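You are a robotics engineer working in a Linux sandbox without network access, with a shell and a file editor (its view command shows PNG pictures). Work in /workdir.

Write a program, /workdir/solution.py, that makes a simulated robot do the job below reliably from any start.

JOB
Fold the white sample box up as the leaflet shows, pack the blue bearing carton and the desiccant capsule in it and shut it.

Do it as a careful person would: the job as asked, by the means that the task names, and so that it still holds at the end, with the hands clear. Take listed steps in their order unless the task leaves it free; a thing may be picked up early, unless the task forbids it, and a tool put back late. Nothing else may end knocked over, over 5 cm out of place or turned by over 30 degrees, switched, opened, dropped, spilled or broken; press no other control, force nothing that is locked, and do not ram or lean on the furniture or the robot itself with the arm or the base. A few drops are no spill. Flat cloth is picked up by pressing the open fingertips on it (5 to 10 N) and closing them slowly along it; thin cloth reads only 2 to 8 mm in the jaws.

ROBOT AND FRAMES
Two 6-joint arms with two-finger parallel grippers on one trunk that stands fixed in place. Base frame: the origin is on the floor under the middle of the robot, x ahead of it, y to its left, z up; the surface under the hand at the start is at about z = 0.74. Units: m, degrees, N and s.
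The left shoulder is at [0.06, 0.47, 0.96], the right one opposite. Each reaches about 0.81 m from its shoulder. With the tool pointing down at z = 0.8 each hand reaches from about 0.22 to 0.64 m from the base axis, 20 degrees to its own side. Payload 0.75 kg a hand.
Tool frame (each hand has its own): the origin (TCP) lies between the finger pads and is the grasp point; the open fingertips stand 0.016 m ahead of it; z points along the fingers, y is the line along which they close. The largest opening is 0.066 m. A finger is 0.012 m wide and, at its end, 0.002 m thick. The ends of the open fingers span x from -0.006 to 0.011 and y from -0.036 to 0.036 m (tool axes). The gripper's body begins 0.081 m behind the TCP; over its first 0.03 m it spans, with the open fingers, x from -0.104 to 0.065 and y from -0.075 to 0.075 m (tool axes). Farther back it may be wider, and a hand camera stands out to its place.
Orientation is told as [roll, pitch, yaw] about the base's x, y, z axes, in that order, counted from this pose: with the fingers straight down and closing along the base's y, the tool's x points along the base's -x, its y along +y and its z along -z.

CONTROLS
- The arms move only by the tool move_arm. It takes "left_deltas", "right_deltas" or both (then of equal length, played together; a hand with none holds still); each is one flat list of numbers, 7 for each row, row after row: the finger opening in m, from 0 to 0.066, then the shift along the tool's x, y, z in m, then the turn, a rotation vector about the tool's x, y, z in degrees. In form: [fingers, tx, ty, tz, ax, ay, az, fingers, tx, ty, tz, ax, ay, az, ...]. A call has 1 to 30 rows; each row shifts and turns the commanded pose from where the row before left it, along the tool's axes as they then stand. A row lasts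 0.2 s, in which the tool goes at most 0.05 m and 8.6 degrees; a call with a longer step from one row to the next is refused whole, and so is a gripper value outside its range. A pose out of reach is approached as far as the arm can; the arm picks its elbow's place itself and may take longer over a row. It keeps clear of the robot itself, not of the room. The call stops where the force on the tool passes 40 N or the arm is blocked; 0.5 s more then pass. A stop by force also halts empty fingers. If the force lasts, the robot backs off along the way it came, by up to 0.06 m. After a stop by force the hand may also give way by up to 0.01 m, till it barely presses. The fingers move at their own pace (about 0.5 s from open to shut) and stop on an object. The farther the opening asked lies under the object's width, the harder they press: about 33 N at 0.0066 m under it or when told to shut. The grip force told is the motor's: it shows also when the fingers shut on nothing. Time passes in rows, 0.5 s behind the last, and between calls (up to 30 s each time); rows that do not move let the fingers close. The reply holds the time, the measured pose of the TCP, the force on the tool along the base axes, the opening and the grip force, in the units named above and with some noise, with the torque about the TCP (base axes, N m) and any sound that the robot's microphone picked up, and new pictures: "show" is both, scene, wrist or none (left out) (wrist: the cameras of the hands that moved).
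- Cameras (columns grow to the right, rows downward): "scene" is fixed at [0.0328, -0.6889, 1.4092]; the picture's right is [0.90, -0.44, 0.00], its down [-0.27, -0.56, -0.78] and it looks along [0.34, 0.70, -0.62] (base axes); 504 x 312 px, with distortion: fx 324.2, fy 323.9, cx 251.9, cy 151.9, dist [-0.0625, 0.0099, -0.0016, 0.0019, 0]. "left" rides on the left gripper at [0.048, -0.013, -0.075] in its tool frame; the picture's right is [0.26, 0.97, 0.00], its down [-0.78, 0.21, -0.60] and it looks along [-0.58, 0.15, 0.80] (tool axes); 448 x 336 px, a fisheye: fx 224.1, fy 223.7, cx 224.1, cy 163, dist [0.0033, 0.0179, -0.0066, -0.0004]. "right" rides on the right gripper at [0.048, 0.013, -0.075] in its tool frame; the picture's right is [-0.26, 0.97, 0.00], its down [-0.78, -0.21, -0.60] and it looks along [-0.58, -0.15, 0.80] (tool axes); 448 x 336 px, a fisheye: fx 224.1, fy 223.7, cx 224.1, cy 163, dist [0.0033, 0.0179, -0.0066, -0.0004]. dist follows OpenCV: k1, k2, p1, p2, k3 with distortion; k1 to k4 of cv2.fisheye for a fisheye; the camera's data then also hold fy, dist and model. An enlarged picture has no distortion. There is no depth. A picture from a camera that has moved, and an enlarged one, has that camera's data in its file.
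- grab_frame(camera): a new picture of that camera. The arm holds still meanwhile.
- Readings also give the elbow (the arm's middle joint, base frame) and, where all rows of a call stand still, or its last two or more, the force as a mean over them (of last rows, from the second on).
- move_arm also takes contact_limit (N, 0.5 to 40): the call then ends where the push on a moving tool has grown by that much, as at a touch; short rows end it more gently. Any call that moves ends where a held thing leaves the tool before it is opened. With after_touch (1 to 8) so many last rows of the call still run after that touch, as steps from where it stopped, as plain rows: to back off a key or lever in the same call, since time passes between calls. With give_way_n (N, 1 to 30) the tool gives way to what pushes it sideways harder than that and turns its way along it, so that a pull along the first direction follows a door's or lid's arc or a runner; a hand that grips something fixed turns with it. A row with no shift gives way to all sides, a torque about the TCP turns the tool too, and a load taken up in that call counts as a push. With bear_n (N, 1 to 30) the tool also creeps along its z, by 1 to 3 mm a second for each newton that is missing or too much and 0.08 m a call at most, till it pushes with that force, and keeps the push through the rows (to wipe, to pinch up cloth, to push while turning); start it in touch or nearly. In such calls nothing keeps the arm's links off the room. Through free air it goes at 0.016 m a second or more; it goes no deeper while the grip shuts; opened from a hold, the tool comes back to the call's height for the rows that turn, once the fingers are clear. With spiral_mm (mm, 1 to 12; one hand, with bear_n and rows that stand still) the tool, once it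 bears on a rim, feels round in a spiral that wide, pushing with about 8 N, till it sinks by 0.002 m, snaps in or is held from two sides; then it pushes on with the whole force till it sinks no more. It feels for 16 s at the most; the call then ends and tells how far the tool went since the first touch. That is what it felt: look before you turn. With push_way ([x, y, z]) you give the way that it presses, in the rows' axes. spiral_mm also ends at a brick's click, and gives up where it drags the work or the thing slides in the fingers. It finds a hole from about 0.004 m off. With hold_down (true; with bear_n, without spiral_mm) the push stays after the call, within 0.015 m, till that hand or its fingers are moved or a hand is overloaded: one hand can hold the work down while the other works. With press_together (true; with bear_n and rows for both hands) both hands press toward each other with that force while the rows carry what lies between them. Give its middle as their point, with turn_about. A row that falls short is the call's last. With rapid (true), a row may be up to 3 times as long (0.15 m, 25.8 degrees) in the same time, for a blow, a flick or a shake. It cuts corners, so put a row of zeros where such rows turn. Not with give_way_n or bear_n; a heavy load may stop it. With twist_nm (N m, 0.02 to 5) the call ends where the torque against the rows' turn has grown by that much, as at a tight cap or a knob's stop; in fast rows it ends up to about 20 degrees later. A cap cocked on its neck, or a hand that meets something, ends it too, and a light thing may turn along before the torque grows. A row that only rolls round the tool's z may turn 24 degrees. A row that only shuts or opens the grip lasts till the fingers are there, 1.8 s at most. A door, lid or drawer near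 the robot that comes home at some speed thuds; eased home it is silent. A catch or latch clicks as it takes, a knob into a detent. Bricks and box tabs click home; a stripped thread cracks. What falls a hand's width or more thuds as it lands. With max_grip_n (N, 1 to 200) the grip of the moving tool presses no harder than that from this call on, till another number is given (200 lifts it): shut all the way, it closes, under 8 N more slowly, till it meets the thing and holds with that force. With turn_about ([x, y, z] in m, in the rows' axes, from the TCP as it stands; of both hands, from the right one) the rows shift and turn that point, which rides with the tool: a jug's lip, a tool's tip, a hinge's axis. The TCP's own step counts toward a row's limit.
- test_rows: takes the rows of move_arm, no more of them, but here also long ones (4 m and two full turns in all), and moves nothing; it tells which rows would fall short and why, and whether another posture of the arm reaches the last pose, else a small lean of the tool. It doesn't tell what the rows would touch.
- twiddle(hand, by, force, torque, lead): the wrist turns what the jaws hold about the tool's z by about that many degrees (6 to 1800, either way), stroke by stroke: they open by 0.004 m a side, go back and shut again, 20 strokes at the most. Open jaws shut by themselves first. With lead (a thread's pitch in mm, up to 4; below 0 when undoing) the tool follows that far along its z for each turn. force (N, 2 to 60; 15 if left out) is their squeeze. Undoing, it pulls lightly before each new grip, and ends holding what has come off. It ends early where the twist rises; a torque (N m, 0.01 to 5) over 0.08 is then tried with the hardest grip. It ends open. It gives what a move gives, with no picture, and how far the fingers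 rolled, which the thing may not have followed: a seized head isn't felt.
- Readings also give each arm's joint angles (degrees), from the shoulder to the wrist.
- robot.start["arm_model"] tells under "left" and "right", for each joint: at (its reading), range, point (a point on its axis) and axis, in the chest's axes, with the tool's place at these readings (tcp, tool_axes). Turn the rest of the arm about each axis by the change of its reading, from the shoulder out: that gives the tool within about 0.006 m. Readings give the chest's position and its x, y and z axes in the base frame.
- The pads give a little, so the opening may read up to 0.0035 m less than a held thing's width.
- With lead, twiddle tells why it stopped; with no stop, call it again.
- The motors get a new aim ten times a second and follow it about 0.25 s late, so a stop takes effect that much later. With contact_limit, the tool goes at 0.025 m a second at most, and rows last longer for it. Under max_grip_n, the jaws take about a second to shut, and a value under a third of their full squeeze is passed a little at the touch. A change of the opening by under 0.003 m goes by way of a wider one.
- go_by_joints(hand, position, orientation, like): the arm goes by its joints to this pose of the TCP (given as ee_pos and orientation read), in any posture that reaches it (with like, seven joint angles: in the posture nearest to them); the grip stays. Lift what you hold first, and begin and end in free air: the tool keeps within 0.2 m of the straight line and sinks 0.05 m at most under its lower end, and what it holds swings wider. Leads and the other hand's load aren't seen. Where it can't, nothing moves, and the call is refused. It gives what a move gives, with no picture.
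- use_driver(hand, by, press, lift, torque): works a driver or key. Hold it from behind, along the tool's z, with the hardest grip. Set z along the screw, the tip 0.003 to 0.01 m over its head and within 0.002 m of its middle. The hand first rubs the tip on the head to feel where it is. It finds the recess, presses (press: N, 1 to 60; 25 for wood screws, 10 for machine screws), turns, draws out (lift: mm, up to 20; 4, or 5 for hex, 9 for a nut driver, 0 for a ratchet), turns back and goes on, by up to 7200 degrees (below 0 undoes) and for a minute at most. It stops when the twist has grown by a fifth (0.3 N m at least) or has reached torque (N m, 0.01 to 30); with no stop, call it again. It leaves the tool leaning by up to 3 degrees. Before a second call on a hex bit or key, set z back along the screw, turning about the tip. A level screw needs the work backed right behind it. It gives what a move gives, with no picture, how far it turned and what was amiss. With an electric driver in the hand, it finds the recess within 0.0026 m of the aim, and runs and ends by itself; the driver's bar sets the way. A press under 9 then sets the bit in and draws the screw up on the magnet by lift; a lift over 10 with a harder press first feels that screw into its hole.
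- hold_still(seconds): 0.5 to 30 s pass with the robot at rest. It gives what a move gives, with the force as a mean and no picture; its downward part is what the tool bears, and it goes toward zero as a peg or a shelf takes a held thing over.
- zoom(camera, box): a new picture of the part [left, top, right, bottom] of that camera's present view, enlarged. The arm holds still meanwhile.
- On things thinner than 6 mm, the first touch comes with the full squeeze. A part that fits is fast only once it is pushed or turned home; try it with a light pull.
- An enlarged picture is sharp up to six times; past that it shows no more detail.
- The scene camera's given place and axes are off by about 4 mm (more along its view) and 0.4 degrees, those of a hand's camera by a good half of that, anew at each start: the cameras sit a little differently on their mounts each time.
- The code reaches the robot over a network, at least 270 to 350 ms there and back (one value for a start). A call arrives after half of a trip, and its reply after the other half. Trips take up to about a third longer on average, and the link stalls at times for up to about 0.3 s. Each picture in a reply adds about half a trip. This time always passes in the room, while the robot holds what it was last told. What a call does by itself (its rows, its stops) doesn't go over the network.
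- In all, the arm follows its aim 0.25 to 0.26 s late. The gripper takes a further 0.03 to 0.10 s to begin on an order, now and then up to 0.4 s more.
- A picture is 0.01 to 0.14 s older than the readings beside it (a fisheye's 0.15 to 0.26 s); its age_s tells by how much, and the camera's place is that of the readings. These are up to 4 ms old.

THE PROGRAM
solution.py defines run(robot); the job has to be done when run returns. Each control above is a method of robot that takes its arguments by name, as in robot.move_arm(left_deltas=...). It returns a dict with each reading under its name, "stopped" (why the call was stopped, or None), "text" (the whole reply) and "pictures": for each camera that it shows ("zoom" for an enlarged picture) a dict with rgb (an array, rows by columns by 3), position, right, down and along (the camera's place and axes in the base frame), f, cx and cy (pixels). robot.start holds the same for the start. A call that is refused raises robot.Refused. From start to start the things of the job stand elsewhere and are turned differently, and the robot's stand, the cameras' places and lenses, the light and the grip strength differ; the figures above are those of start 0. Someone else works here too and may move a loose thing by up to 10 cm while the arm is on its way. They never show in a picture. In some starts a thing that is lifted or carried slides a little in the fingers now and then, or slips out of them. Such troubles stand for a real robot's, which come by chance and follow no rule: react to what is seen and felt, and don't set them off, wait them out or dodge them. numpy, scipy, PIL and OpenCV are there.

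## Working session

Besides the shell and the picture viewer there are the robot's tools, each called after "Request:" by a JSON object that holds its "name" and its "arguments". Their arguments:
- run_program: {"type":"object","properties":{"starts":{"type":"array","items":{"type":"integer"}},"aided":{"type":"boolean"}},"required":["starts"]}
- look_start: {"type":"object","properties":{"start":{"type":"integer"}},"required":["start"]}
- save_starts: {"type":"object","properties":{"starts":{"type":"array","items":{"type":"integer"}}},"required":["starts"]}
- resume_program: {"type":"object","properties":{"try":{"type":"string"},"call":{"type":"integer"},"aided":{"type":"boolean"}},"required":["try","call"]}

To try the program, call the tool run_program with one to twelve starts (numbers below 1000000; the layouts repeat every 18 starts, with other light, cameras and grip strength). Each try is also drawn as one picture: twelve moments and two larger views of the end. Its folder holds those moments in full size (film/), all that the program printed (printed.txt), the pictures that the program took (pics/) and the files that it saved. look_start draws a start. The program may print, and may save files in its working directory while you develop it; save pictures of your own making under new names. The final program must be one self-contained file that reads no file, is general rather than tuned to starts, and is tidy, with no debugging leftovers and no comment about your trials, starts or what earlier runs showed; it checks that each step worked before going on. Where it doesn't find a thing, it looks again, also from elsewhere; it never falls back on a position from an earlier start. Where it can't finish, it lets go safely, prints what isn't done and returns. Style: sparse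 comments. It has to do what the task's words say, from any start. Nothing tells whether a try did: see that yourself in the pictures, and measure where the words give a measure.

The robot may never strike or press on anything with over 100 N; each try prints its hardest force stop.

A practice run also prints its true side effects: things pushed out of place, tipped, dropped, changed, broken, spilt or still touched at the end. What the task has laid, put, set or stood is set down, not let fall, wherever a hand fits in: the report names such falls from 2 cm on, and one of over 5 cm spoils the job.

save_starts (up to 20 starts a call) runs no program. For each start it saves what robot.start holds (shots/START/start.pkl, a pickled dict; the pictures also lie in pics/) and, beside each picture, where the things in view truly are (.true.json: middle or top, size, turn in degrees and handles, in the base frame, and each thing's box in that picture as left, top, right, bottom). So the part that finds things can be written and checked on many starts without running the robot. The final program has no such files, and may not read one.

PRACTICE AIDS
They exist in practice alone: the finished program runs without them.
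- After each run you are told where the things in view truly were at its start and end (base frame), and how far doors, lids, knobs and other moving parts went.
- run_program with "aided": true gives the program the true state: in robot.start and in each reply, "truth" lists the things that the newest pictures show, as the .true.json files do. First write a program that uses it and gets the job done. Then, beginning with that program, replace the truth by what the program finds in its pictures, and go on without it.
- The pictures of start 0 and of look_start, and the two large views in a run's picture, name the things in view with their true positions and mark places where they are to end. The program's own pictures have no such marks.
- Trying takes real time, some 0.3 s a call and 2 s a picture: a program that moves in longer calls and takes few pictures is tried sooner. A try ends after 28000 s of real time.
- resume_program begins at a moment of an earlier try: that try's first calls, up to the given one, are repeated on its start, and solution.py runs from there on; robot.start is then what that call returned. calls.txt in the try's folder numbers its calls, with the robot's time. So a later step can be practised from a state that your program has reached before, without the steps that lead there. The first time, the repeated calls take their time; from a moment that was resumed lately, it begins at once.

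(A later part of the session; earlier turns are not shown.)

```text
truly, parts that move: white sample box left side turns from 90 (shut) to 0 (open) degrees: -0 at the start, -1.2 to 148.5 on the way, 89.2 at the end; white sample box back wall turns from 90 (shut) to 0 (open) degrees: -0 at the start, -0 to 90.5 on the way, 87.4 at the end; white sample box left back ear turns from 90 (shut) to 0 (open) degrees: 0 at the start, -32.5 to 167.2 on the way, 89.4 at the end; white sample box right side turns from 90 (shut) to 0 (open) degrees: -0 at the start, -0 to 160.9 on the way, 89.2 at the end; white sample box front wall turns from 90 (shut) to 0 (open) degrees: -0 at the start, -0.1 to 90.6 on the way, 89.4 at the end; white sample box left front ear turns from 90 (shut) to 0 (open) degrees: -0 at the start, -32.6 to 156.5 on the way, 89.6 at the end; white sample box right back ear turns from 90 (shut) to 0 (open) degrees: 0 at the start, -77.5 to 170.9 on the way, 89.4 at the end; white sample box right front ear turns from 90 (shut) to 0 (open) degrees: -0 at the start, -77.6 to 170.4 on the way, 89.6 at the end
The box is folded, packed and shut.

start 4021: the program ran to its end; ended at 1162 s after 453 calls; force stops 0; side effects: none; picture: runs/114_start4021/film.png
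truly, at the start (base frame, m): white sample box middle [0.332, -0.121, 0.741], turned 169.0 degrees; blue bearing carton middle [0.445, 0.132, 0.75], turned 4.0 degrees; white sample box inside top [0.332, -0.123, 0.743], turned 169.0 degrees; desiccant capsule middle [0.42, 0.204, 0.75], turned 108.0 degrees; white sample box back wall middle [0.312, -0.226, 0.741], turned to -0.0 degrees (shut 90.0, open 0.0); white sample box right side middle [0.233, -0.102, 0.741], turned to -0.0 degrees (shut 90.0, open 0.0); white sample box left side middle [0.432, -0.141, 0.741], turned to -0.0 degrees (shut 90.0, open 0.0); white sample box front wall middle [0.353, -0.017, 0.741], turned to -0.0 degrees (shut 90.0, open 0.0); white sample box right back ear middle [0.213, -0.206, 0.741], turned to 0.0 degrees (shut 90.0, open 0.0); white sample box left back ear middle [0.411, -0.244, 0.741], turned to 0.0 degrees (shut 90.0, open 0.0); white sample box wall top middle [0.358, 0.01, 0.741], turned to -0.0 degrees (shut 90.0, open 0.0); white sample box right front ear middle [0.254, 0.003, 0.741], turned to -0.0 degrees (shut 90.0, open 0.0); white sample box left front ear middle [0.452, -0.035, 0.741], turned to -0.0 degrees (shut 90.0, open 0.0); white sample box inner wall middle [0.363, 0.037, 0.741], turned to 0.0 degrees (shut 90.0, open 0.0); white sample box lid middle [0.293, -0.325, 0.741], turned to 0.0 degrees (shut 90.0, open 0.0); white sample box right lid wing middle [0.203, -0.311, 0.741], turned to 0.0 degrees (shut 90.0, open 0.0)
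truly, at the end (base frame, m): white sample box middle [0.348, -0.072, 0.741], turned 179.0 degrees; white sample box inside top [0.348, -0.073, 0.743], turned 179.0 degrees; white sample box back wall middle [0.347, -0.154, 0.766], turned to 87.4 degrees (shut 90.0, open 0.0); white sample box lid middle [0.348, -0.079, 0.79], turned to 92.7 degrees (shut 90.0, open 0.0); white sample box right lid wing middle [0.276, -0.075, 0.771], turned to 91.2 degrees (shut 90.0, open 0.0); white sample box right side middle [0.271, -0.071, 0.766], turned to 89.3 degrees (shut 90.0, open 0.0); white sample box left side middle [0.425, -0.072, 0.766], turned to 89.3 degrees (shut 90.0, open 0.0); white sample box wall top middle [0.349, 0.007, 0.791], turned to 87.3 degrees (shut 90.0, open 0.0); white sample box lid flap middle [0.349, -0.001, 0.77], turned to 86.9 degrees (shut 90.0, open 0.0); white sample box inner wall middle [0.349, 0.003, 0.767], turned to 91.9 degrees (shut 90.0, open 0.0); white sample box right front ear middle [0.301, 0.007, 0.766], turned to 89.6 degrees (shut 90.0, open 0.0); white sample box front wall middle [0.349, 0.01, 0.766], turned to 89.4 degrees (shut 90.0, open 0.0)
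truly, parts that move: white sample box back wall turns from 90 (shut) to 0 (open) degrees: -0 at the start, -0 to 90.5 on the way, 87.4 at the end; white sample box right side turns from 90 (shut) to 0 (open) degrees: -0 at the start, -0 to 155.5 on the way, 89.3 at the end; white sample box left side turns from 90 (shut) to 0 (open) degrees: -0 at the start, -0.2 to 149.2 on the way, 89.3 at the end; white sample box front wall turns from 90 (shut) to 0 (open) degrees: -0 at the start, -0.1 to 92.1 on the way, 89.4 at the end; white sample box right back ear turns from 90 (shut) to 0 (open) degrees: 0 at the start, -56.7 to 172 on the way, 89.4 at the end; white sample box left back ear turns from 90 (shut) to 0 (open) degrees: 0 at the start, -35.2 to 167.6 on the way, 89.4 at the end; white sample box wall top turns from 90 (shut) to 0 (open) degrees: -0 at the start, -0.6 to 100.3 on the way, 87.3 at the end; white sample box right front ear turns from 90 (shut) to 0 (open) degrees: -0 at the start, -56.7 to 172 on the way, 89.6 at the end
trying to crease the near side: the finger slips over the edge
trying to crease the near side: the finger slips over the edge
The box is folded, packed and shut.

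start 4023: the program ran to its end; ended at 1134 s after 417 calls; force stops 0; side effects: none; picture: runs/114_start4023/film.png
truly, at the start (base frame, m): white sample box middle [0.366, -0.135, 0.741], turned 160.0 degrees; blue bearing carton middle [0.373, 0.156, 0.75], turned 111.0 degrees; white sample box inside top [0.365, -0.137, 0.743], turned 160.0 degrees; desiccant capsule middle [0.474, 0.181, 0.75], turned -137.0 degrees; white sample box back wall middle [0.329, -0.235, 0.741], turned to -0.0 degrees (shut 90.0, open 0.0); white sample box left back ear middle [0.424, -0.269, 0.741], turned to 0.0 degrees (shut 90.0, open 0.0); white sample box left side middle [0.461, -0.17, 0.741], turned to -0.0 degrees (shut 90.0, open 0.0); white sample box right back ear middle [0.235, -0.2, 0.741], turned to 0.0 degrees (shut 90.0, open 0.0); white sample box lid middle [0.295, -0.33, 0.741], turned to 0.0 degrees (shut 90.0, open 0.0); white sample box right side middle [0.271, -0.1, 0.741], turned to -0.0 degrees (shut 90.0, open 0.0); white sample box left lid wing middle [0.379, -0.364, 0.741], turned to 0.0 degrees (shut 90.0, open 0.0); white sample box front wall middle [0.402, -0.035, 0.741], turned to -0.0 degrees (shut 90.0, open 0.0); white sample box right lid wing middle [0.208, -0.302, 0.741], turned to 0.0 degrees (shut 90.0, open 0.0); white sample box left front ear middle [0.498, -0.069, 0.741], turned to -0.0 degrees (shut 90.0, open 0.0); white sample box wall top middle [0.412, -0.009, 0.741], turned to -0.0 degrees (shut 90.0, open 0.0); white sample box right front ear middle [0.308, 0.0, 0.741], turned to -0.0 degrees (shut 90.0, open 0.0)
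truly, at the end (base frame, m): white sample box middle [0.362, -0.076, 0.741], turned -177.0 degrees; white sample box inside top [0.362, -0.077, 0.743], turned -177.0 degrees; white sample box right back ear middle [0.316, -0.156, 0.766], turned to 89.4 degrees (shut 90.0, open 0.0); white sample box back wall middle [0.366, -0.158, 0.766], turned to 87.4 degrees (shut 90.0, open 0.0); white sample box lid middle [0.362, -0.083, 0.79], turned to 92.6 degrees (shut 90.0, open 0.0); white sample box right lid wing middle [0.29, -0.083, 0.771], turned to 91.3 degrees (shut 90.0, open 0.0); white sample box right side middle [0.285, -0.079, 0.766], turned to 89.2 degrees (shut 90.0, open 0.0); white sample box left side middle [0.438, -0.072, 0.766], turned to 89.2 degrees (shut 90.0, open 0.0); white sample box wall top middle [0.358, 0.003, 0.791], turned to 88.8 degrees (shut 90.0, open 0.0); white sample box lid flap middle [0.359, -0.005, 0.77], turned to 87.0 degrees (shut 90.0, open 0.0); white sample box right front ear middle [0.311, 0.001, 0.766], turned to 89.6 degrees (shut 90.0, open 0.0); white sample box front wall middle [0.358, 0.006, 0.766], turned to 89.4 degrees (shut 90.0, open 0.0); white sample box inner wall middle [0.358, -0.001, 0.766], turned to 90.4 degrees (shut 90.0, open 0.0); leaflet middle [0.647, -0.087, 0.873], turned -86.0 degrees
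truly, parts that move: white sample box back wall turns from 90 (shut) to 0 (open) degrees: -0 at the start, -0 to 90.5 on the way, 87.4 at the end; white sample box left back ear turns from 90 (shut) to 0 (open) degrees: 0 at the start, -32 to 169.3 on the way, 89.4 at the end; white sample box left side turns from 90 (shut) to 0 (open) degrees: -0 at the start, -0 to 148.3 on the way, 89.2 at the end; white sample box right back ear turns from 90 (shut) to 0 (open) degrees: 0 at the start, -48.3 to 171.2 on the way, 89.4 at the end; white sample box lid turns from 90 (shut) to 0 (open) degrees: 0 at the start, -6.6 to 92.7 on the way, 92.6 at the end; white sample box right side turns from 90 (shut) to 0 (open) degrees: -0 at the start, -0 to 153.1 on the way, 89.2 at the end; white sample box left lid wing turns from 90 (shut) to 0 (open) degrees: 0 at the start, 0 to 172 on the way, 91.5 at the end; white sample box front wall turns from 90 (shut) to 0 (open) degrees: -0 at the start, -0.1 to 90.5 on the way, 89.4 at the end
The box is folded, packed and shut.

start 4025: the program ran to its end; ended at 1027 s after 393 calls; force stops 0; side effects: none; picture: runs/114_start4025/film.png
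truly, at the start (base frame, m): white sample box middle [0.308, -0.089, 0.741], turned 149.0 degrees; blue bearing carton middle [0.284, 0.296, 0.75], turned -74.0 degrees; white sample box inside top [0.307, -0.091, 0.743], turned 149.0 degrees; desiccant capsule middle [0.35, 0.212, 0.75], turned 27.0 degrees; white sample box left side middle [0.395, -0.141, 0.741], turned to -0.0 degrees (shut 90.0, open 0.0); white sample box front wall middle [0.363, 0.002, 0.741], turned to -0.0 degrees (shut 90.0, open 0.0); white sample box left front ear middle [0.45, -0.049, 0.741], turned to -0.0 degrees (shut 90.0, open 0.0); white sample box wall top middle [0.377, 0.026, 0.741], turned to -0.0 degrees (shut 90.0, open 0.0); leaflet middle [0.589, -0.087, 0.873], turned -91.0 degrees; white sample box right side middle [0.221, -0.037, 0.741], turned to -0.0 degrees (shut 90.0, open 0.0); white sample box back wall middle [0.254, -0.18, 0.741], turned to -0.0 degrees (shut 90.0, open 0.0); white sample box inner wall middle [0.391, 0.049, 0.741], turned to 0.0 degrees (shut 90.0, open 0.0); white sample box left back ear middle [0.341, -0.232, 0.741], turned to 0.0 degrees (shut 90.0, open 0.0); white sample box right front ear middle [0.277, 0.055, 0.741], turned to -0.0 degrees (shut 90.0, open 0.0); white sample box right back ear middle [0.167, -0.128, 0.741], turned to 0.0 degrees (shut 90.0, open 0.0); white sample box lid middle [0.202, -0.267, 0.741], turned to 0.0 degrees (shut 90.0, open 0.0)
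truly, at the end (base frame, m): white sample box middle [0.358, -0.067, 0.741], turned -178.0 degrees; white sample box inside top [0.358, -0.069, 0.743], turned -178.0 degrees; white sample box right back ear middle [0.312, -0.147, 0.766], turned to 89.4 degrees (shut 90.0, open 0.0); white sample box back wall middle [0.361, -0.149, 0.766], turned to 87.4 degrees (shut 90.0, open 0.0); white sample box lid middle [0.358, -0.074, 0.79], turned to 92.7 degrees (shut 90.0, open 0.0); white sample box right lid wing middle [0.287, -0.074, 0.771], turned to 91.3 degrees (shut 90.0, open 0.0); white sample box right side middle [0.281, -0.07, 0.766], turned to 89.2 degrees (shut 90.0, open 0.0); white sample box left side middle [0.435, -0.064, 0.766], turned to 89.2 degrees (shut 90.0, open 0.0); white sample box wall top middle [0.355, 0.012, 0.791], turned to 89.2 degrees (shut 90.0, open 0.0); white sample box right front ear middle [0.307, 0.01, 0.766], turned to 89.6 degrees (shut 90.0, open 0.0); white sample box front wall middle [0.355, 0.015, 0.766], turned to 89.4 degrees (shut 90.0, open 0.0); white sample box lid flap middle [0.355, 0.003, 0.77], turned to 86.9 degrees (shut 90.0, open 0.0); white sample box inner wall middle [0.355, 0.008, 0.766], turned to 90.0 degrees (shut 90.0, open 0.0); leaflet middle [0.59, -0.087, 0.873], turned -91.0 degrees
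truly, parts that move: white sample box left side turns from 90 (shut) to 0 (open) degrees: -0 at the start, -0 to 148.8 on the way, 89.2 at the end; white sample box front wall turns from 90 (shut) to 0 (open) degrees: -0 at the start, -0.1 to 90.6 on the way, 89.4 at the end; white sample box left front ear turns from 90 (shut) to 0 (open) degrees: -0 at the start, -34.1 to 157.3 on the way, 89.6 at the end; white sample box wall top turns from 90 (shut) to 0 (open) degrees: -0 at the start, -0.5 to 106 on the way, 89.2 at the end; white sample box right side turns from 90 (shut) to 0 (open) degrees: -0 at the start, -0.1 to 160.4 on the way, 89.2 at the end; white sample box back wall turns from 90 (shut) to 0 (open) degrees: -0 at the start, -0 to 90.5 on the way, 87.4 at the end; white sample box inner wall turns from 90 (shut) to 0 (open) degrees: 0 at the start, 0 to 109.4 on the way, 90 at the end; white sample box left back ear turns from 90 (shut) to 0 (open) degrees: 0 at the start, -34 to 169.9 on the way, 89.4 at the end
The box is folded, packed and shut.

start 4027: the program ran to its end; ended at 1098 s after 421 calls; force stops 0; side effects: none; picture: runs/114_start4027/film.png
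truly, at the start (base frame, m): white sample box middle [0.436, -0.171, 0.741], turned 146.0 degrees; blue bearing carton middle [0.316, 0.087, 0.75], turned -97.0 degrees; white sample box inside top [0.435, -0.173, 0.743], turned 146.0 degrees; desiccant capsule middle [0.398, 0.146, 0.75], turned -26.0 degrees; white sample box right side middle [0.352, -0.115, 0.741], turned to -0.0 degrees (shut 90.0, open 0.0); white sample box right back ear middle [0.293, -0.203, 0.741], turned to 0.0 degrees (shut 90.0, open 0.0); white sample box back wall middle [0.376, -0.259, 0.741], turned to -0.0 degrees (shut 90.0, open 0.0); white sample box right front ear middle [0.412, -0.026, 0.741], turned to -0.0 degrees (shut 90.0, open 0.0); white sample box front wall middle [0.495, -0.083, 0.741], turned to -0.0 degrees (shut 90.0, open 0.0); white sample box right lid wing middle [0.243, -0.295, 0.741], turned to 0.0 degrees (shut 90.0, open 0.0); white sample box wall top middle [0.511, -0.06, 0.741], turned to -0.0 degrees (shut 90.0, open 0.0); white sample box lid middle [0.32, -0.343, 0.741], turned to 0.0 degrees (shut 90.0, open 0.0); white sample box left side middle [0.52, -0.228, 0.741], turned to -0.0 degrees (shut 90.0, open 0.0); white sample box inner wall middle [0.526, -0.037, 0.741], turned to 0.0 degrees (shut 90.0, open 0.0); white sample box left back ear middle [0.461, -0.315, 0.741], turned to 0.0 degrees (shut 90.0, open 0.0); white sample box left front ear middle [0.579, -0.138, 0.741], turned to -0.0 degrees (shut 90.0, open 0.0)
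truly, at the end (base frame, m): white sample box middle [0.351, -0.069, 0.741], turned -179.0 degrees; white sample box inside top [0.351, -0.07, 0.743], turned -179.0 degrees; white sample box right back ear middle [0.303, -0.148, 0.766], turned to 89.4 degrees (shut 90.0, open 0.0); white sample box back wall middle [0.353, -0.151, 0.766], turned to 87.4 degrees (shut 90.0, open 0.0); white sample box lid middle [0.351, -0.076, 0.79], turned to 92.5 degrees (shut 90.0, open 0.0); white sample box right lid wing middle [0.28, -0.074, 0.772], turned to 91.9 degrees (shut 90.0, open 0.0); white sample box right side middle [0.275, -0.07, 0.766], turned to 89.2 degrees (shut 90.0, open 0.0); white sample box left side middle [0.428, -0.067, 0.766], turned to 89.2 degrees (shut 90.0, open 0.0); white sample box wall top middle [0.35, 0.01, 0.791], turned to 89.2 degrees (shut 90.0, open 0.0); white sample box right front ear middle [0.303, 0.009, 0.766], turned to 89.6 degrees (shut 90.0, open 0.0); white sample box lid flap middle [0.35, 0.002, 0.771], turned to 85.8 degrees (shut 90.0, open 0.0); white sample box front wall middle [0.35, 0.013, 0.766], turned to 89.5 degrees (shut 90.0, open 0.0); white sample box inner wall middle [0.35, 0.007, 0.766], turned to 91.2 degrees (shut 90.0, open 0.0); leaflet middle [0.727, -0.18, 0.873], turned -103.0 degrees
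truly, parts that move: white sample box right side turns from 90 (shut) to 0 (open) degrees: -0 at the start, -0.1 to 155.9 on the way, 89.2 at the end; white sample box right back ear turns from 90 (shut) to 0 (open) degrees: 0 at the start, -57.8 to 170.5 on the way, 89.4 at the end; white sample box back wall turns from 90 (shut) to 0 (open) degrees: -0 at the start, -0 to 90.5 on the way, 87.4 at the end; white sample box right front ear turns from 90 (shut) to 0 (open) degrees: -0 at the start, -57.9 to 169.9 on the way, 89.6 at the end; white sample box front wall turns from 90 (shut) to 0 (open) degrees: -0 at the start, -0.1 to 90.8 on the way, 89.5 at the end; white sample box right lid wing turns from 90 (shut) to 0 (open) degrees: 0 at the start, 0 to 172 on the way, 91.9 at the end; white sample box wall top turns from 90 (shut) to 0 (open) degrees: -0 at the start, -0.6 to 99.8 on the way, 89.2 at the end; white sample box lid turns from 90 (shut) to 0 (open) degrees: 0 at the start, -0.3 to 92.6 on the way, 92.5 at the end
The box is folded, packed and shut.

start 4029: the program ran to its end; ended at 1115 s after 422 calls; force stops 0; side effects: none; picture: runs/114_start4029/film.png
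truly, at the start (base frame, m): white sample box middle [0.328, -0.04, 0.741], turned 143.0 degrees; blue bearing carton middle [0.45, 0.221, 0.75], turned 174.0 degrees; white sample box inside top [0.327, -0.042, 0.743], turned 143.0 degrees; desiccant capsule middle [0.543, 0.084, 0.75], turned -35.0 degrees; white sample box left side middle [0.408, -0.101, 0.741], turned to -0.0 degrees (shut 90.0, open 0.0); white sample box back wall middle [0.264, -0.125, 0.741], turned to -0.0 degrees (shut 90.0, open 0.0); white sample box left back ear middle [0.344, -0.186, 0.741], turned to 0.0 degrees (shut 90.0, open 0.0); white sample box inner wall middle [0.425, 0.089, 0.741], turned to -0.0 degrees (shut 90.0, open 0.0); white sample box right side middle [0.247, 0.021, 0.741], turned to 0.0 degrees (shut 90.0, open 0.0); white sample box right front ear middle [0.312, 0.106, 0.741], turned to -0.0 degrees (shut 90.0, open 0.0); white sample box right back ear middle [0.183, -0.064, 0.741], turned to 0.0 degrees (shut 90.0, open 0.0); white sample box front wall middle [0.392, 0.044, 0.741], turned to -0.0 degrees (shut 90.0, open 0.0); white sample box left front ear middle [0.473, -0.016, 0.741], turned to -0.0 degrees (shut 90.0, open 0.0); white sample box lid middle [0.203, -0.206, 0.741], turned to -0.0 degrees (shut 90.0, open 0.0); white sample box wall top middle [0.409, 0.067, 0.741], turned to -0.0 degrees (shut 90.0, open 0.0); white sample box left lid wing middle [0.273, -0.263, 0.741], turned to 0.0 degrees (shut 90.0, open 0.0)
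truly, at the end (base frame, m): white sample box middle [0.352, -0.08, 0.741], turned 178.0 degrees; white sample box inside top [0.352, -0.082, 0.743], turned 178.0 degrees; white sample box back wall middle [0.349, -0.162, 0.766], turned to 87.4 degrees (shut 90.0, open 0.0); white sample box lid middle [0.352, -0.087, 0.79], turned to 92.7 degrees (shut 90.0, open 0.0); white sample box right lid wing middle [0.28, -0.081, 0.771], turned to 90.9 degrees (shut 90.0, open 0.0); white sample box right side middle [0.275, -0.077, 0.766], turned to 89.2 degrees (shut 90.0, open 0.0); white sample box left side middle [0.429, -0.083, 0.766], turned to 89.2 degrees (shut 90.0, open 0.0); white sample box wall top middle [0.355, -0.001, 0.791], turned to 88.3 degrees (shut 90.0, open 0.0); white sample box lid flap middle [0.355, -0.01, 0.77], turned to 87.0 degrees (shut 90.0, open 0.0); white sample box inner wall middle [0.355, -0.005, 0.767], turned to 90.9 degrees (shut 90.0, open 0.0); white sample box right front ear middle [0.308, 0.001, 0.766], turned to 89.6 degrees (shut 90.0, open 0.0); white sample box front wall middle [0.356, 0.002, 0.766], turned to 89.4 degrees (shut 90.0, open 0.0); leaflet middle [0.652, -0.201, 0.873], turned -98.0 degrees
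truly, parts that move: white sample box left side turns from 90 (shut) to 0 (open) degrees: -0 at the start, -0.1 to 149.6 on the way, 89.2 at the end; white sample box back wall turns from 90 (shut) to 0 (open) degrees: -0 at the start, -0 to 90.5 on the way, 87.4 at the end; white sample box left back ear turns from 90 (shut) to 0 (open) degrees: 0 at the start, -36.4 to 168.9 on the way, 89.4 at the end; white sample box inner wall turns from 90 (shut) to 0 (open) degrees: -0 at the start, -0.5 to 106.2 on the way, 90.9 at the end; white sample box right side turns from 90 (shut) to 0 (open) degrees: 0 at the start, -0.1 to 160.6 on the way, 89.2 at the end; white sample box right front ear turns from 90 (shut) to 0 (open) degrees: -0 at the start, -76.5 to 171.2 on the way, 89.6 at the end; white sample box right back ear turns from 90 (shut) to 0 (open) degrees: 0 at the start, -76.5 to 171.5 on the way, 89.4 at the end; white sample box front wall turns from 90 (shut) to 0 (open) degrees: -0 at the start, -0.1 to 91.5 on the way, 89.4 at the end
trying to roll the front wall till its tabs click: the inner wall does not come home
The box is folded, packed and shut.

start 4030: the program ran to its end; ended at 1187 s after 451 calls; force stops 2, the hardest at 40 N; side effects: none; picture: runs/114_start4030/film.png
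truly, at the start (base frame, m): white sample box middle [0.397, -0.188, 0.741], turned 164.0 degrees; blue bearing carton middle [0.284, 0.148, 0.75], turned 122.0 degrees; white sample box inside top [0.397, -0.189, 0.743], turned 164.0 degrees; desiccant capsule middle [0.231, 0.255, 0.75], turned -20.0 degrees; white sample box front wall middle [0.427, -0.086, 0.741], turned to -0.0 degrees (shut 90.0, open 0.0); white sample box wall top middle [0.435, -0.059, 0.741], turned to -0.0 degrees (shut 90.0, open 0.0); white sample box right side middle [0.3, -0.159, 0.741], turned to -0.0 degrees (shut 90.0, open 0.0); white sample box right front ear middle [0.33, -0.056, 0.741], turned to -0.0 degrees (shut 90.0, open 0.0); white sample box inner wall middle [0.442, -0.032, 0.741], turned to 0.0 degrees (shut 90.0, open 0.0); white sample box left side middle [0.494, -0.216, 0.741], turned to -0.0 degrees (shut 90.0, open 0.0); white sample box left front ear middle [0.524, -0.113, 0.741], turned to -0.0 degrees (shut 90.0, open 0.0); white sample box back wall middle [0.368, -0.29, 0.741], turned to -0.0 degrees (shut 90.0, open 0.0); white sample box right back ear middle [0.271, -0.261, 0.741], turned to 0.0 degrees (shut 90.0, open 0.0); white sample box left back ear middle [0.465, -0.317, 0.741], turned to 0.0 degrees (shut 90.0, open 0.0); leaflet middle [0.67, -0.027, 0.873], turned -96.0 degrees; white sample box lid middle [0.339, -0.387, 0.741], turned to 0.0 degrees (shut 90.0, open 0.0)
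truly, at the end (base frame, m): white sample box middle [0.353, -0.075, 0.741], turned -180.0 degrees; white sample box inside top [0.353, -0.077, 0.743], turned -180.0 degrees; white sample box right back ear middle [0.304, -0.154, 0.766], turned to 89.4 degrees (shut 90.0, open 0.0); white sample box back wall middle [0.353, -0.158, 0.766], turned to 87.4 degrees (shut 90.0, open 0.0); white sample box lid middle [0.353, -0.082, 0.79], turned to 92.6 degrees (shut 90.0, open 0.0); white sample box right lid wing middle [0.282, -0.079, 0.772], turned to 91.6 degrees (shut 90.0, open 0.0); white sample box right side middle [0.276, -0.076, 0.766], turned to 89.2 degrees (shut 90.0, open 0.0); white sample box left side middle [0.43, -0.075, 0.766], turned to 89.2 degrees (shut 90.0, open 0.0); white sample box wall top middle [0.352, 0.003, 0.791], turned to 87.2 degrees (shut 90.0, open 0.0); white sample box lid flap middle [0.353, -0.005, 0.771], turned to 87.1 degrees (shut 90.0, open 0.0); white sample box right front ear middle [0.305, 0.003, 0.766], turned to 89.6 degrees (shut 90.0, open 0.0); white sample box front wall middle [0.352, 0.007, 0.766], turned to 89.4 degrees (shut 90.0, open 0.0); white sample box inner wall middle [0.353, 0.0, 0.767], turned to 92.0 degrees (shut 90.0, open 0.0)
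truly, parts that move: white sample box front wall turns from 90 (shut) to 0 (open) degrees: -0 at the start, -0.1 to 90.6 on the way, 89.4 at the end; white sample box wall top turns from 90 (shut) to 0 (open) degrees: -0 at the start, -0.6 to 98.8 on the way, 87.2 at the end; white sample box right side turns from 90 (shut) to 0 (open) degrees: -0 at the start, -0.1 to 160.7 on the way, 89.2 at the end; white sample box right front ear turns from 90 (shut) to 0 (open) degrees: -0 at the start, -76.7 to 169.2 on the way, 89.6 at the end; white sample box inner wall turns from 90 (shut) to 0 (open) degrees: 0 at the start, 0 to 110 on the way, 92 at the end; white sample box left side turns from 90 (shut) to 0 (open) degrees: -0 at the start, -0.1 to 150.1 on the way, 89.2 at the end; white sample box left front ear turns from 90 (shut) to 0 (open) degrees: -0 at the start, -38.9 to 159.8 on the way, 89.6 at the end; white sample box back wall turns from 90 (shut) to 0 (open) degrees: -0 at the start, -0.4 to 90.5 on the way, 87.4 at the end
trying to move the carton aside: the carton is not where it was
trying to crease the near side: stopped in row 11 (right hand): the force on the tool passed its limit at 40 N (the readings are from after the stop); the commanded pose is now the measured one
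trying to lift the lid's edge: stopped in row 6 (left hand): the force on the tool passed its limit at 40 N (the readings are from after the stop); the commanded pose is now the measured one
trying to pack the carton: the carton is not square in the fingers
The box is folded, packed and shut.

start 4031: the program ran to its end; ended at 1108 s after 432 calls; force stops 0; side effects: none; picture: runs/114_start4031/film.png
truly, at the start (base frame, m): white sample box middle [0.396, 0.01, 0.741], turned -165.0 degrees; blue bearing carton middle [0.44, 0.274, 0.75], turned 77.0 degrees; white sample box inside top [0.397, 0.008, 0.743], turned -165.0 degrees; desiccant capsule middle [0.388, 0.353, 0.75], turned 138.0 degrees; white sample box right side middle [0.299, -0.017, 0.741], turned to -0.0 degrees (shut 90.0, open 0.0); white sample box right back ear middle [0.327, -0.119, 0.741], turned to 0.0 degrees (shut 90.0, open 0.0); white sample box back wall middle [0.424, -0.093, 0.741], turned to -0.0 degrees (shut 90.0, open 0.0); white sample box right front ear middle [0.27, 0.087, 0.741], turned to -0.0 degrees (shut 90.0, open 0.0); white sample box front wall middle [0.368, 0.112, 0.741], turned to -0.0 degrees (shut 90.0, open 0.0); white sample box left side middle [0.494, 0.036, 0.741], turned to -0.0 degrees (shut 90.0, open 0.0); white sample box wall top middle [0.361, 0.139, 0.741], turned to -0.0 degrees (shut 90.0, open 0.0); white sample box left back ear middle [0.521, -0.066, 0.741], turned to 0.0 degrees (shut 90.0, open 0.0); white sample box right lid wing middle [0.364, -0.217, 0.741], turned to 0.0 degrees (shut 90.0, open 0.0); white sample box lid middle [0.451, -0.19, 0.741], turned to 0.0 degrees (shut 90.0, open 0.0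); white sample box inner wall middle [0.354, 0.166, 0.741], turned to 0.0 degrees (shut 90.0, open 0.0); white sample box left front ear middle [0.465, 0.14, 0.741], turned to -0.0 degrees (shut 90.0, open 0.0)
truly, at the end (base frame, m): white sample box middle [0.353, -0.077, 0.741], turned -180.0 degrees; white sample box inside top [0.353, -0.079, 0.743], turned -180.0 degrees; white sample box right back ear middle [0.303, -0.155, 0.766], turned to 89.4 degrees (shut 90.0, open 0.0); white sample box back wall middle [0.353, -0.16, 0.766], turned to 87.4 degrees (shut 90.0, open 0.0); white sample box lid middle [0.353, -0.084, 0.79], turned to 92.7 degrees (shut 90.0, open 0.0); white sample box right lid wing middle [0.281, -0.081, 0.771], turned to 91.3 degrees (shut 90.0, open 0.0); white sample box right side middle [0.276, -0.077, 0.766], turned to 89.2 degrees (shut 90.0, open 0.0); white sample box left side middle [0.43, -0.077, 0.766], turned to 89.2 degrees (shut 90.0, open 0.0); white sample box wall top middle [0.353, 0.002, 0.791], turned to 88.6 degrees (shut 90.0, open 0.0); white sample box lid flap middle [0.353, -0.007, 0.77], turned to 86.9 degrees (shut 90.0, open 0.0); white sample box right front ear middle [0.305, 0.001, 0.766], turned to 89.6 degrees (shut 90.0, open 0.0); white sample box inner wall middle [0.353, -0.002, 0.766], turned to 90.6 degrees (shut 90.0, open 0.0); white sample box front wall middle [0.353, 0.005, 0.766], turned to 89.4 degrees (shut 90.0, open 0.0)
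truly, parts that move: white sample box right side turns from 90 (shut) to 0 (open) degrees: -0 at the start, -0.1 to 160.7 on the way, 89.2 at the end; white sample box right back ear turns from 90 (shut) to 0 (open) degrees: 0 at the start, -76.4 to 168.8 on the way, 89.4 at the end; white sample box back wall turns from 90 (shut) to 0 (open) degrees: -0 at the start, -0 to 90.5 on the way, 87.4 at the end; white sample box right front ear turns from 90 (shut) to 0 (open) degrees: -0 at the start, -76.4 to 170.7 on the way, 89.6 at the end; white sample box front wall turns from 90 (shut) to 0 (open) degrees: -0 at the start, -0.2 to 90.5 on the way, 89.4 at the end; white sample box left side turns from 90 (shut) to 0 (open) degrees: -0 at the start, -0.3 to 148.9 on the way, 89.2 at the end; white sample box wall top turns from 90 (shut) to 0 (open) degrees: -0 at the start, -0.5 to 95.9 on the way, 88.6 at the end; white sample box left back ear turns from 90 (shut) to 0 (open) degrees: 0 at the start, -34 to 167.8 on the way, 89.4 at the end
The box is folded, packed and shut.
```

```bash
cd /workdir && cat my/endcheck.py && python3 my/endcheck.py 114; ls my/end_114*; cmp solution.py my/solution_114.py && echo same
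```

```text
# python3 my/endcheck.py RUNNO : for each try the open packed box (left camera, scene zoom) and the shut box (zoom, left, right)
import sys,glob,cv2,numpy as np
rows=[]
for d in sorted(glob.glob(f'runs/{sys.argv[1]}_start*')):
    P=sorted(glob.glob(d+'/pics/*.png')); Z=[i for i,p in enumerate(P) if p.endswith('zoom.png')]
    a,b=Z[-2],Z[-1]
    pick=[P[a],P[a+1]]+P[b:b+3]; ims=[]
    for p in pick:
        im=cv2.imread(p); s=min(300/im.shape[1],225/im.shape[0]); im=cv2.resize(im,None,fx=s,fy=s,interpolation=cv2.INTER_AREA)
        c=np.zeros((225,300,3),np.uint8); c[:im.shape[0],:im.shape[1]]=im; ims.append(c)
    r=np.hstack(ims); cv2.putText(r,d.split('start')[1],(4,20),0,.7,(0,0,255),2); rows.append(r)
for k in range(0,len(rows),6): cv2.imwrite(f'my/end_{sys.argv[1]}_{k//6}.png',np.vstack(rows[k:k+6]))
my/end_114_0.png
my/end_114_1.png
same
```

View /workdir/my/end_114_0.png

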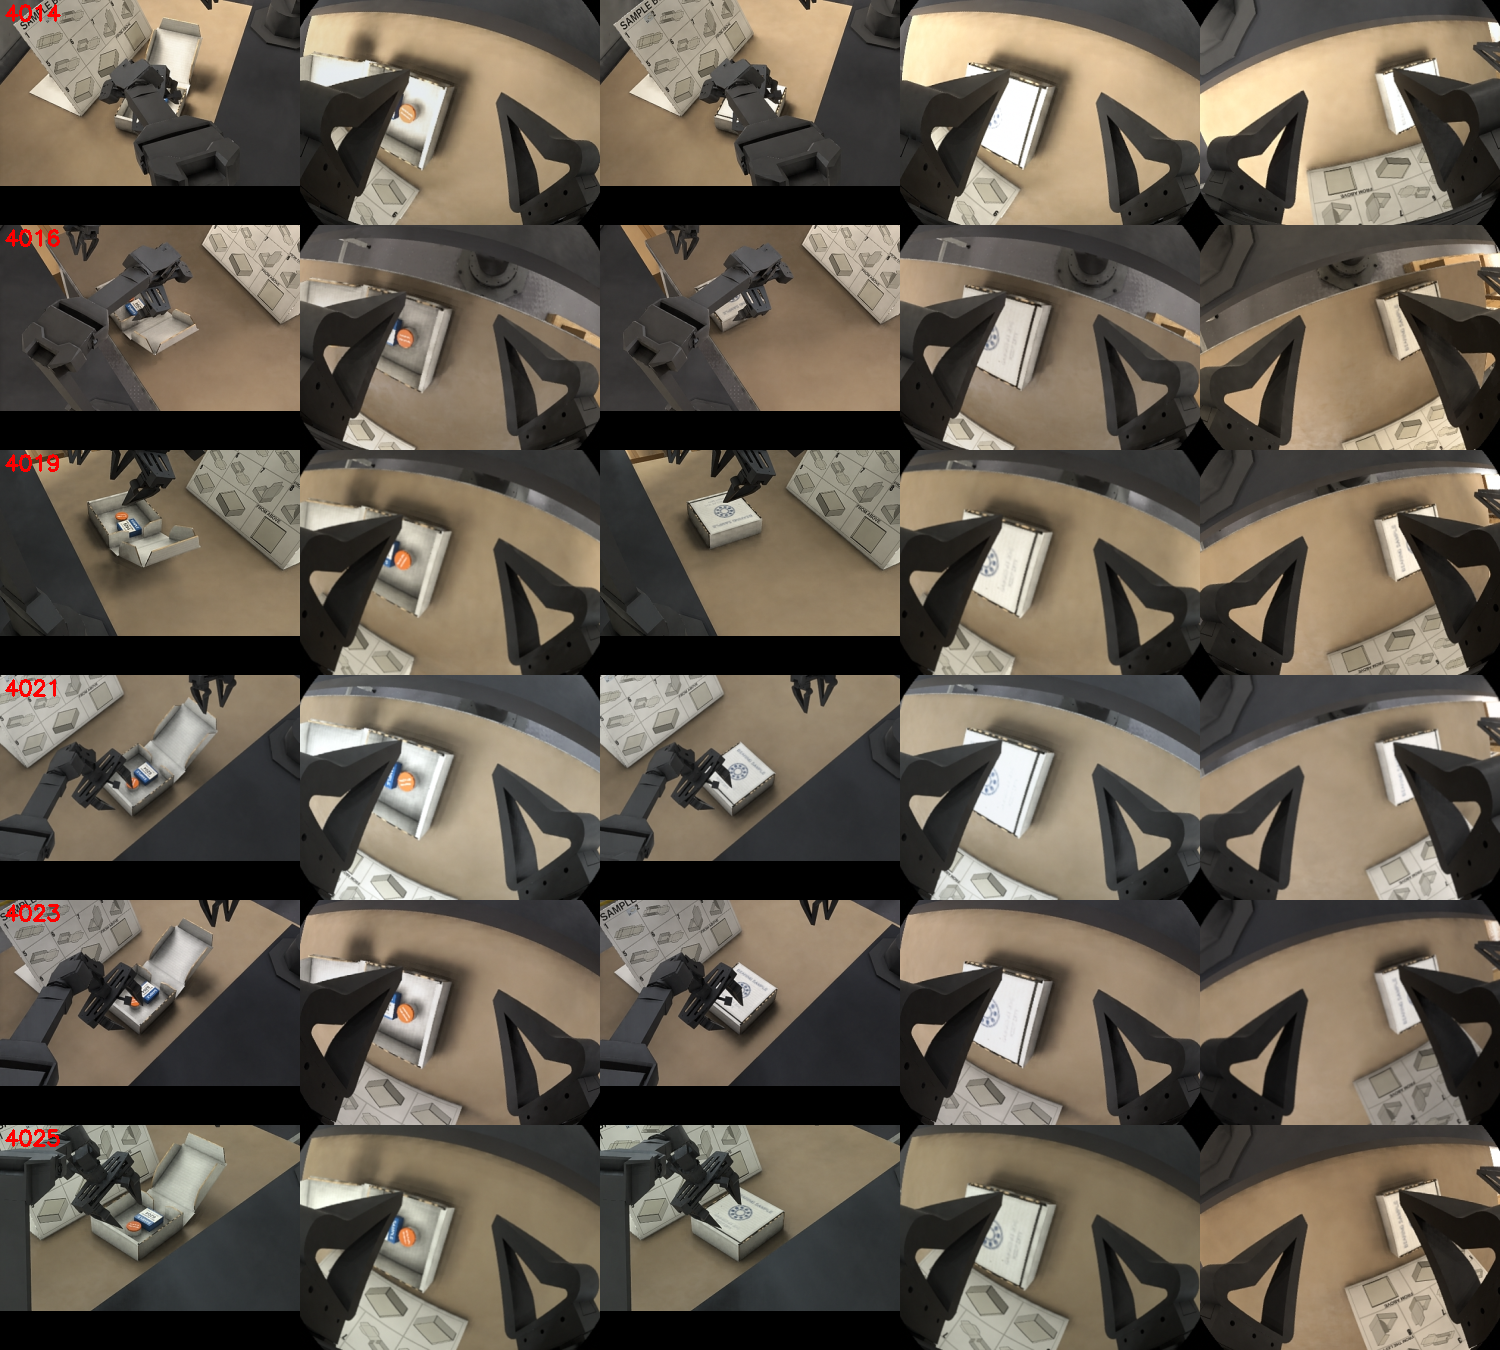

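View /workdir/my/end_114_1.png

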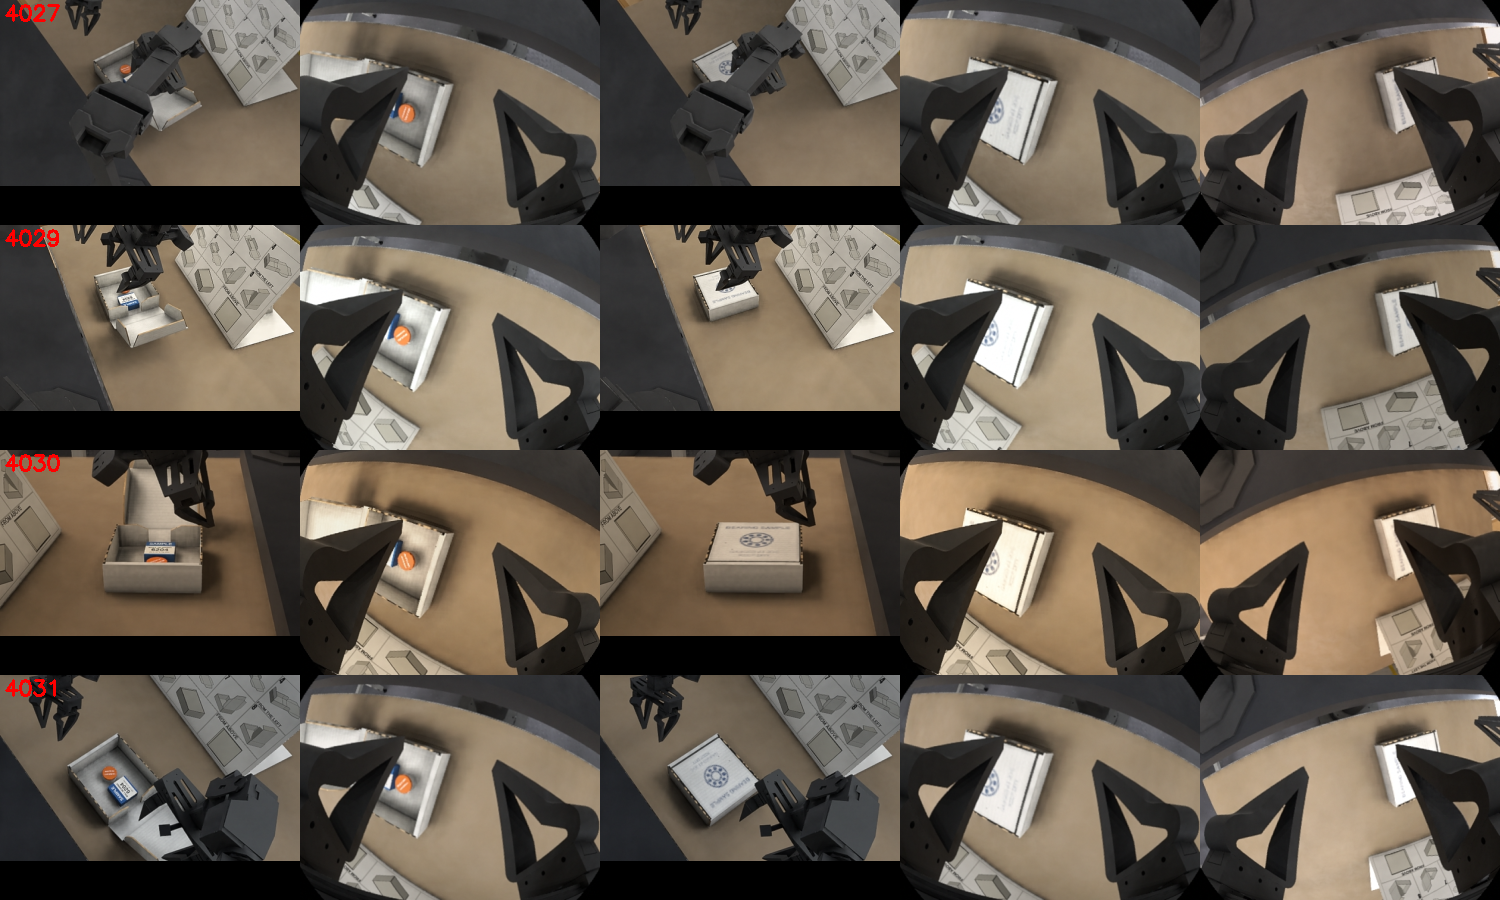

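```bash
cd /workdir && grep -n "#" solution.py | head -60; echo ---; grep -n -i "debug\|todo\|start [0-9]\|run [0-9]\|trial\|print(" solution.py; echo ---; grep -n "^import\|^from" solution.py; python3 -m pyflakes solution.py 2>&1 | head; tail -75 solution.py
```

```text
28:# ---------------------------------------------------------------- geometry
73:# ---------------------------------------------------------------- arm kinematics
112:# ---------------------------------------------------------------- the blank
113:# Box frame: origin on the table under the middle of the floor panel, y toward the rolled front wall,
114:# x toward the "far" side wall. Outlines are in mm, anticlockwise.
224:# ---------------------------------------------------------------- cameras
453:# ---------------------------------------------------------------- the shape of the arms
497:# ---------------------------------------------------------------- moving the arms
658:            # Card that eases off the fingers counts as a lost hold, and the stop takes the push off both hands.
686:# ---------------------------------------------------------------- following the box
1043:# ---------------------------------------------------------------- finding the carton and the capsule
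1138:# ---------------------------------------------------------------- folding
1399:            # The lid gives way sideways under the wipe, the more so the stiffer the wing already stands.
1456:        # Pressed close to the two creases, the card bends at the upper one; pressed far out, at the inner one.
1510:        # Sliding toward the lid's crease under load would bend that crease, so the finger gets there early.
1549:# ---------------------------------------------------------------- the job, step by step
1569:    # ------------------------------------------------------------ seeing
1652:    # ------------------------------------------------------------ trying till it holds
1718:    # ------------------------------------------------------------ the carton and the capsule
1809:        # A thing that was felt to its place in the box and shows nowhere else is hidden by the walls or by glare.
1857:    # ------------------------------------------------------------ the leaflet's steps
1948:    # ------------------------------------------------------------ the whole
---
884:def angle_trials():
886:    trials = {(side, side + " front ear", side + " back ear"): [(a, b, b) for a in range(0, 120, 5) for b in range(0, -a // 2 - 1, -8)]
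888:    trials |= {(side,): [(a,) for a in range(0, 120, 4)] for side in ("far", "near")}
889:    trials["front", "top", "inner"] = [(a, b, b) for a in range(0, 100, 7) for b in range(0, 100, 6)]
890:    trials["back", "lid"] = [(a, b - a) for a in range(0, 100, 8) for b in range(0, 196, 4) if -8 < b - a < 110]
891:    return trials | {(h,): [(a,) for a in range(-50, 161, 5)] for h in HINGES if h.split()[-1] in ("ear", "wing", "flap")}
894:TRIALS = angle_trials()
995:        trials = [box.copy(dict(zip(chain, angles))) for angles in TRIALS[chain]]
997:        for trial in sorted((b for b in trials if rim(b)[:, 2].min() > TABLE - 8 * MM), key=lambda b: -worth(b, 3, 3)):
998:            if len(rivals) < 2 + len(chain) and all(apart(trial, other) for other in rivals):
999:                rivals.append(trial)
1010:        for chain in TRIALS:
1686:                print(f"trying to {what}: {trouble}")
1974:                print(f"trying to {what}: {trouble}")
1995:        print("The box is folded, packed and shut.")
1997:        print(f"Could not {failure}. Not done: {'; '.join(what for what, _ in steps)}.")
---
2:import copy
3:import re
4:from collections import namedtuple
5:from itertools import cycle
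7:import cv2
8:import numpy as np
9:from scipy.ndimage import map_coordinates
10:from scipy.spatial import ConvexHull
11:from scipy.spatial.transform import Rotation as Rot
python3.13: No module named pyflakes
            self.bring(0.353)
            self.back_up(24)
            self.hold_floor("left")

        lid = ["back", "lid"]
        for side in SIDES:
            wing = [side + " wing"]
            self.bend(f"fold the {side} wing", wing, 50, lambda: (ready(), self.fold_wing(side)), also=lid)
            self.bend(f"fold the {side} wing in", wing, 87, lambda: (ready(), self.flatten_wing(side)), 81, 6, also=lid)
        self.bend("fold the flap", ["flap"], 42, lambda: (ready(), self.fold_flap()), also=lid)

    def shut(self):
        def within(gap):
            """The lid springs up again unless its flap is inside."""
            return self.box.angles["back"] > 78 and self.box.angles["back"] + self.box.angles["lid"] > 180 - gap

        def close():
            if not within(13):
                self.lower_lid()
                self.tuck_flap()
            self.press_lid()

        self.achieve("shut the lid", lambda: within(3), close, lambda: self.look("back", "lid", "flap"), enough=lambda: within(5))

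    # ------------------------------------------------------------ the whole

    def steps(self):
        return [
            ("measure the blank", self.survey),
            ("make room on the table", self.clear_table),
            ("slide the blank between the hands", lambda: (self.look(), self.bring(self.flat_place(), 15), self.survey())),
            ("raise the sides", self.sides_up),
            ("fold the front ears in", lambda: (self.bring(0.345), self.ears_in("front"))),
            ("raise the front wall", self.front_up),
            ("roll the front wall", self.front_rolled),
            ("fold the back ears in", lambda: (self.bring(0.353), self.ears_in("back"))),
            ("raise the back wall", self.back_up),
            ("fold the lid's wings and flap", self.lid_folded),
            ("pack the carton and the capsule", lambda: (self.release("left"), self.pack())),
            ("shut the box", self.shut),
        ]

    def persist(self, what, step):
        """Takes a step up again from a new look if a move between its tries goes wrong."""
        for again in range(3):
            try:
                if again and self.box:
                    self.look()
                return step()
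            except (Trouble, self.rig.robot.Refused) as trouble:
                print(f"trying to {what}: {trouble}")
                self.rig.anchor()
                self.back_off()
        raise Unfinished(what)

    def withdraw(self):
        for hand in HANDS:
            try:
                self.release(hand)
                self.stand_by(hand)
            except (Trouble, self.rig.robot.Refused):
                self.back_off()


def run(robot):
    job = Job(robot)
    steps = job.steps()
    try:
        while steps:
            job.persist(*steps[0])
            steps.pop(0)
        print("The box is folded, packed and shut.")
    except Unfinished as failure:
        print(f"Could not {failure}. Not done: {'; '.join(what for what, _ in steps)}.")
    job.withdraw()
```

View /workdir/runs/114_start4030/film.png

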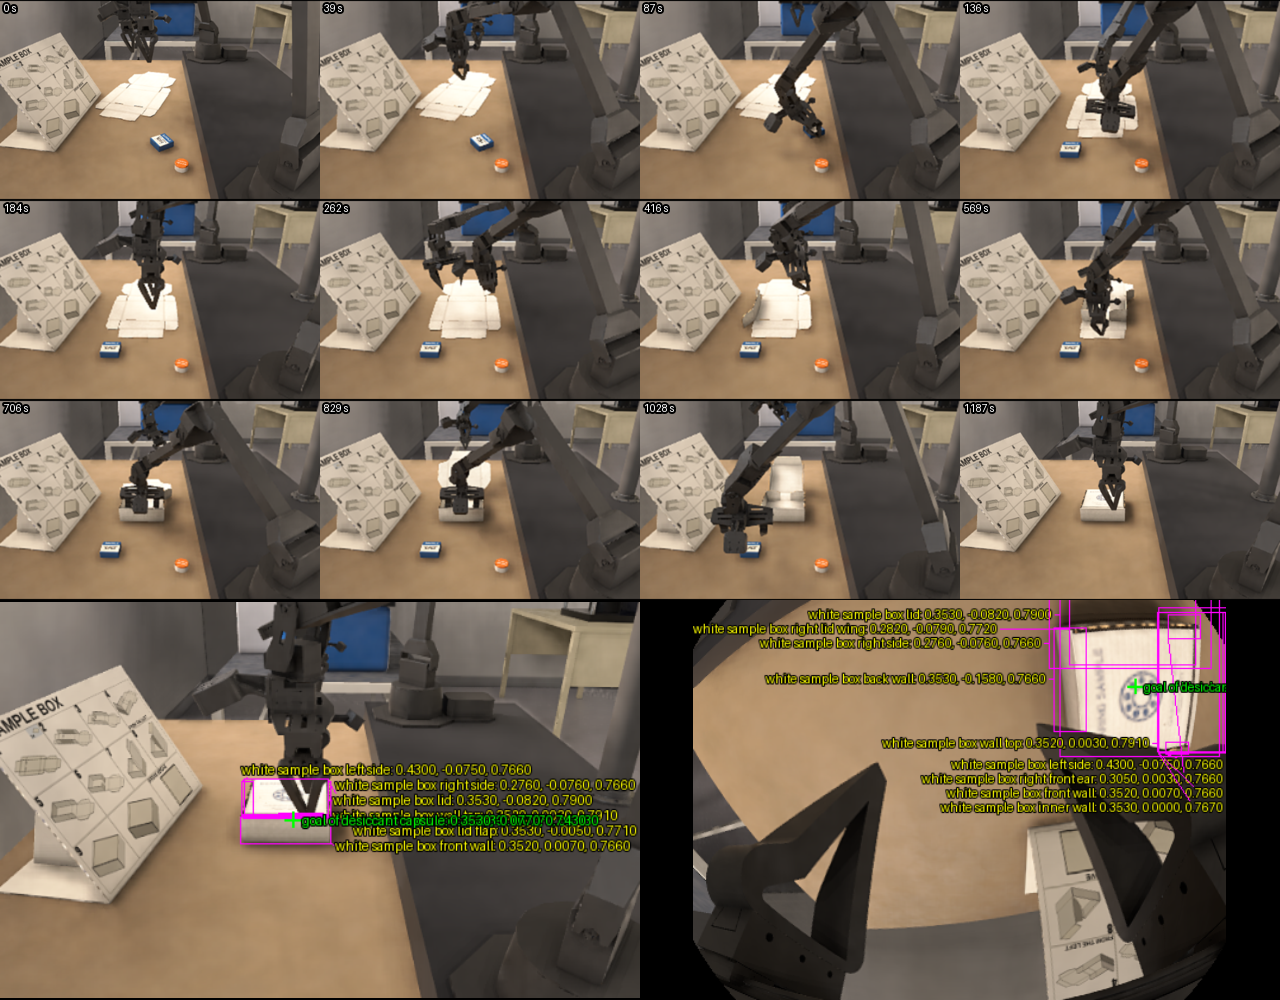

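```bash
cd /workdir && cat runs/114_start4030/printed.txt | cut -c1-220; grep -n -i "stop" runs/114_start4030/calls.txt | cut -c1-220 | head -30; grep -n -B14 -A6 "not square in the fingers" solution.py; cmp solution.py my/solution_114.py && echo "solution.py is the tested file"
```

```text
trying to move the carton aside: the carton is not where it was
trying to crease the near side: stopped in row 11 (right hand): the force on the tool passed its limit at 40 N (the readings are from after the stop); the commanded pose is now the measured one
trying to lift the lid's edge: stopped in row 6 (left hand): the force on the tool passed its limit at 40 N (the readings are from after the stop); the commanded pose is now the measured one
trying to pack the carton: the carton is not square in the fingers
The box is folded, packed and shut.
1754-                raise Trouble(f"the {name} is not where it was")
1755-            self.items[name] = seen
1756-            if np.linalg.norm((seen - aimed)[:2]) < 0.006 and abs(self.grip_yaw(name, lean) - turn) < 12:
1757-                break
1758-        else:
1759-            raise Trouble(f"the {name} does not stay put")
1760-        turn, gap = self.grip_yaw(name, lean), min(66, ITEM_WIDTH[name] + 20)
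1761-        self.move("left", [self.grip(lean, *seen[:2], z, turn, gap) for z in (40, GRIP_HEIGHT)], step=8, rest=1)
1762-        self.move("left", self.grip(lean, *seen[:2], GRIP_HEIGHT, turn, 0), rest=2)
1763-        self.check_hold(name)
1764-        return turn
1765-
1766-    def check_hold(self, name):
1767-        if abs(self.rig.left.gap / MM - ITEM_WIDTH[name] + 1) > 5:
1768:            raise Trouble(f"the {name} is not square in the fingers")
1769-
1770-    def carry(self, name, lean, route, floor, yaw):
1771-        """Takes a thing along a route of (x, y, height in mm) and sets it down at the end of it, or else where it stood."""
1772-        turn = self.pick(name, lean)
1773-        (x, y, _), start = route[-1], self.items[name][:2]
1774-        route = [(min(start[0], route[0][0]), max(start[1], route[0][1]), 27)] + route + [(x, y, floor + 12)]
solution.py is the tested file
```

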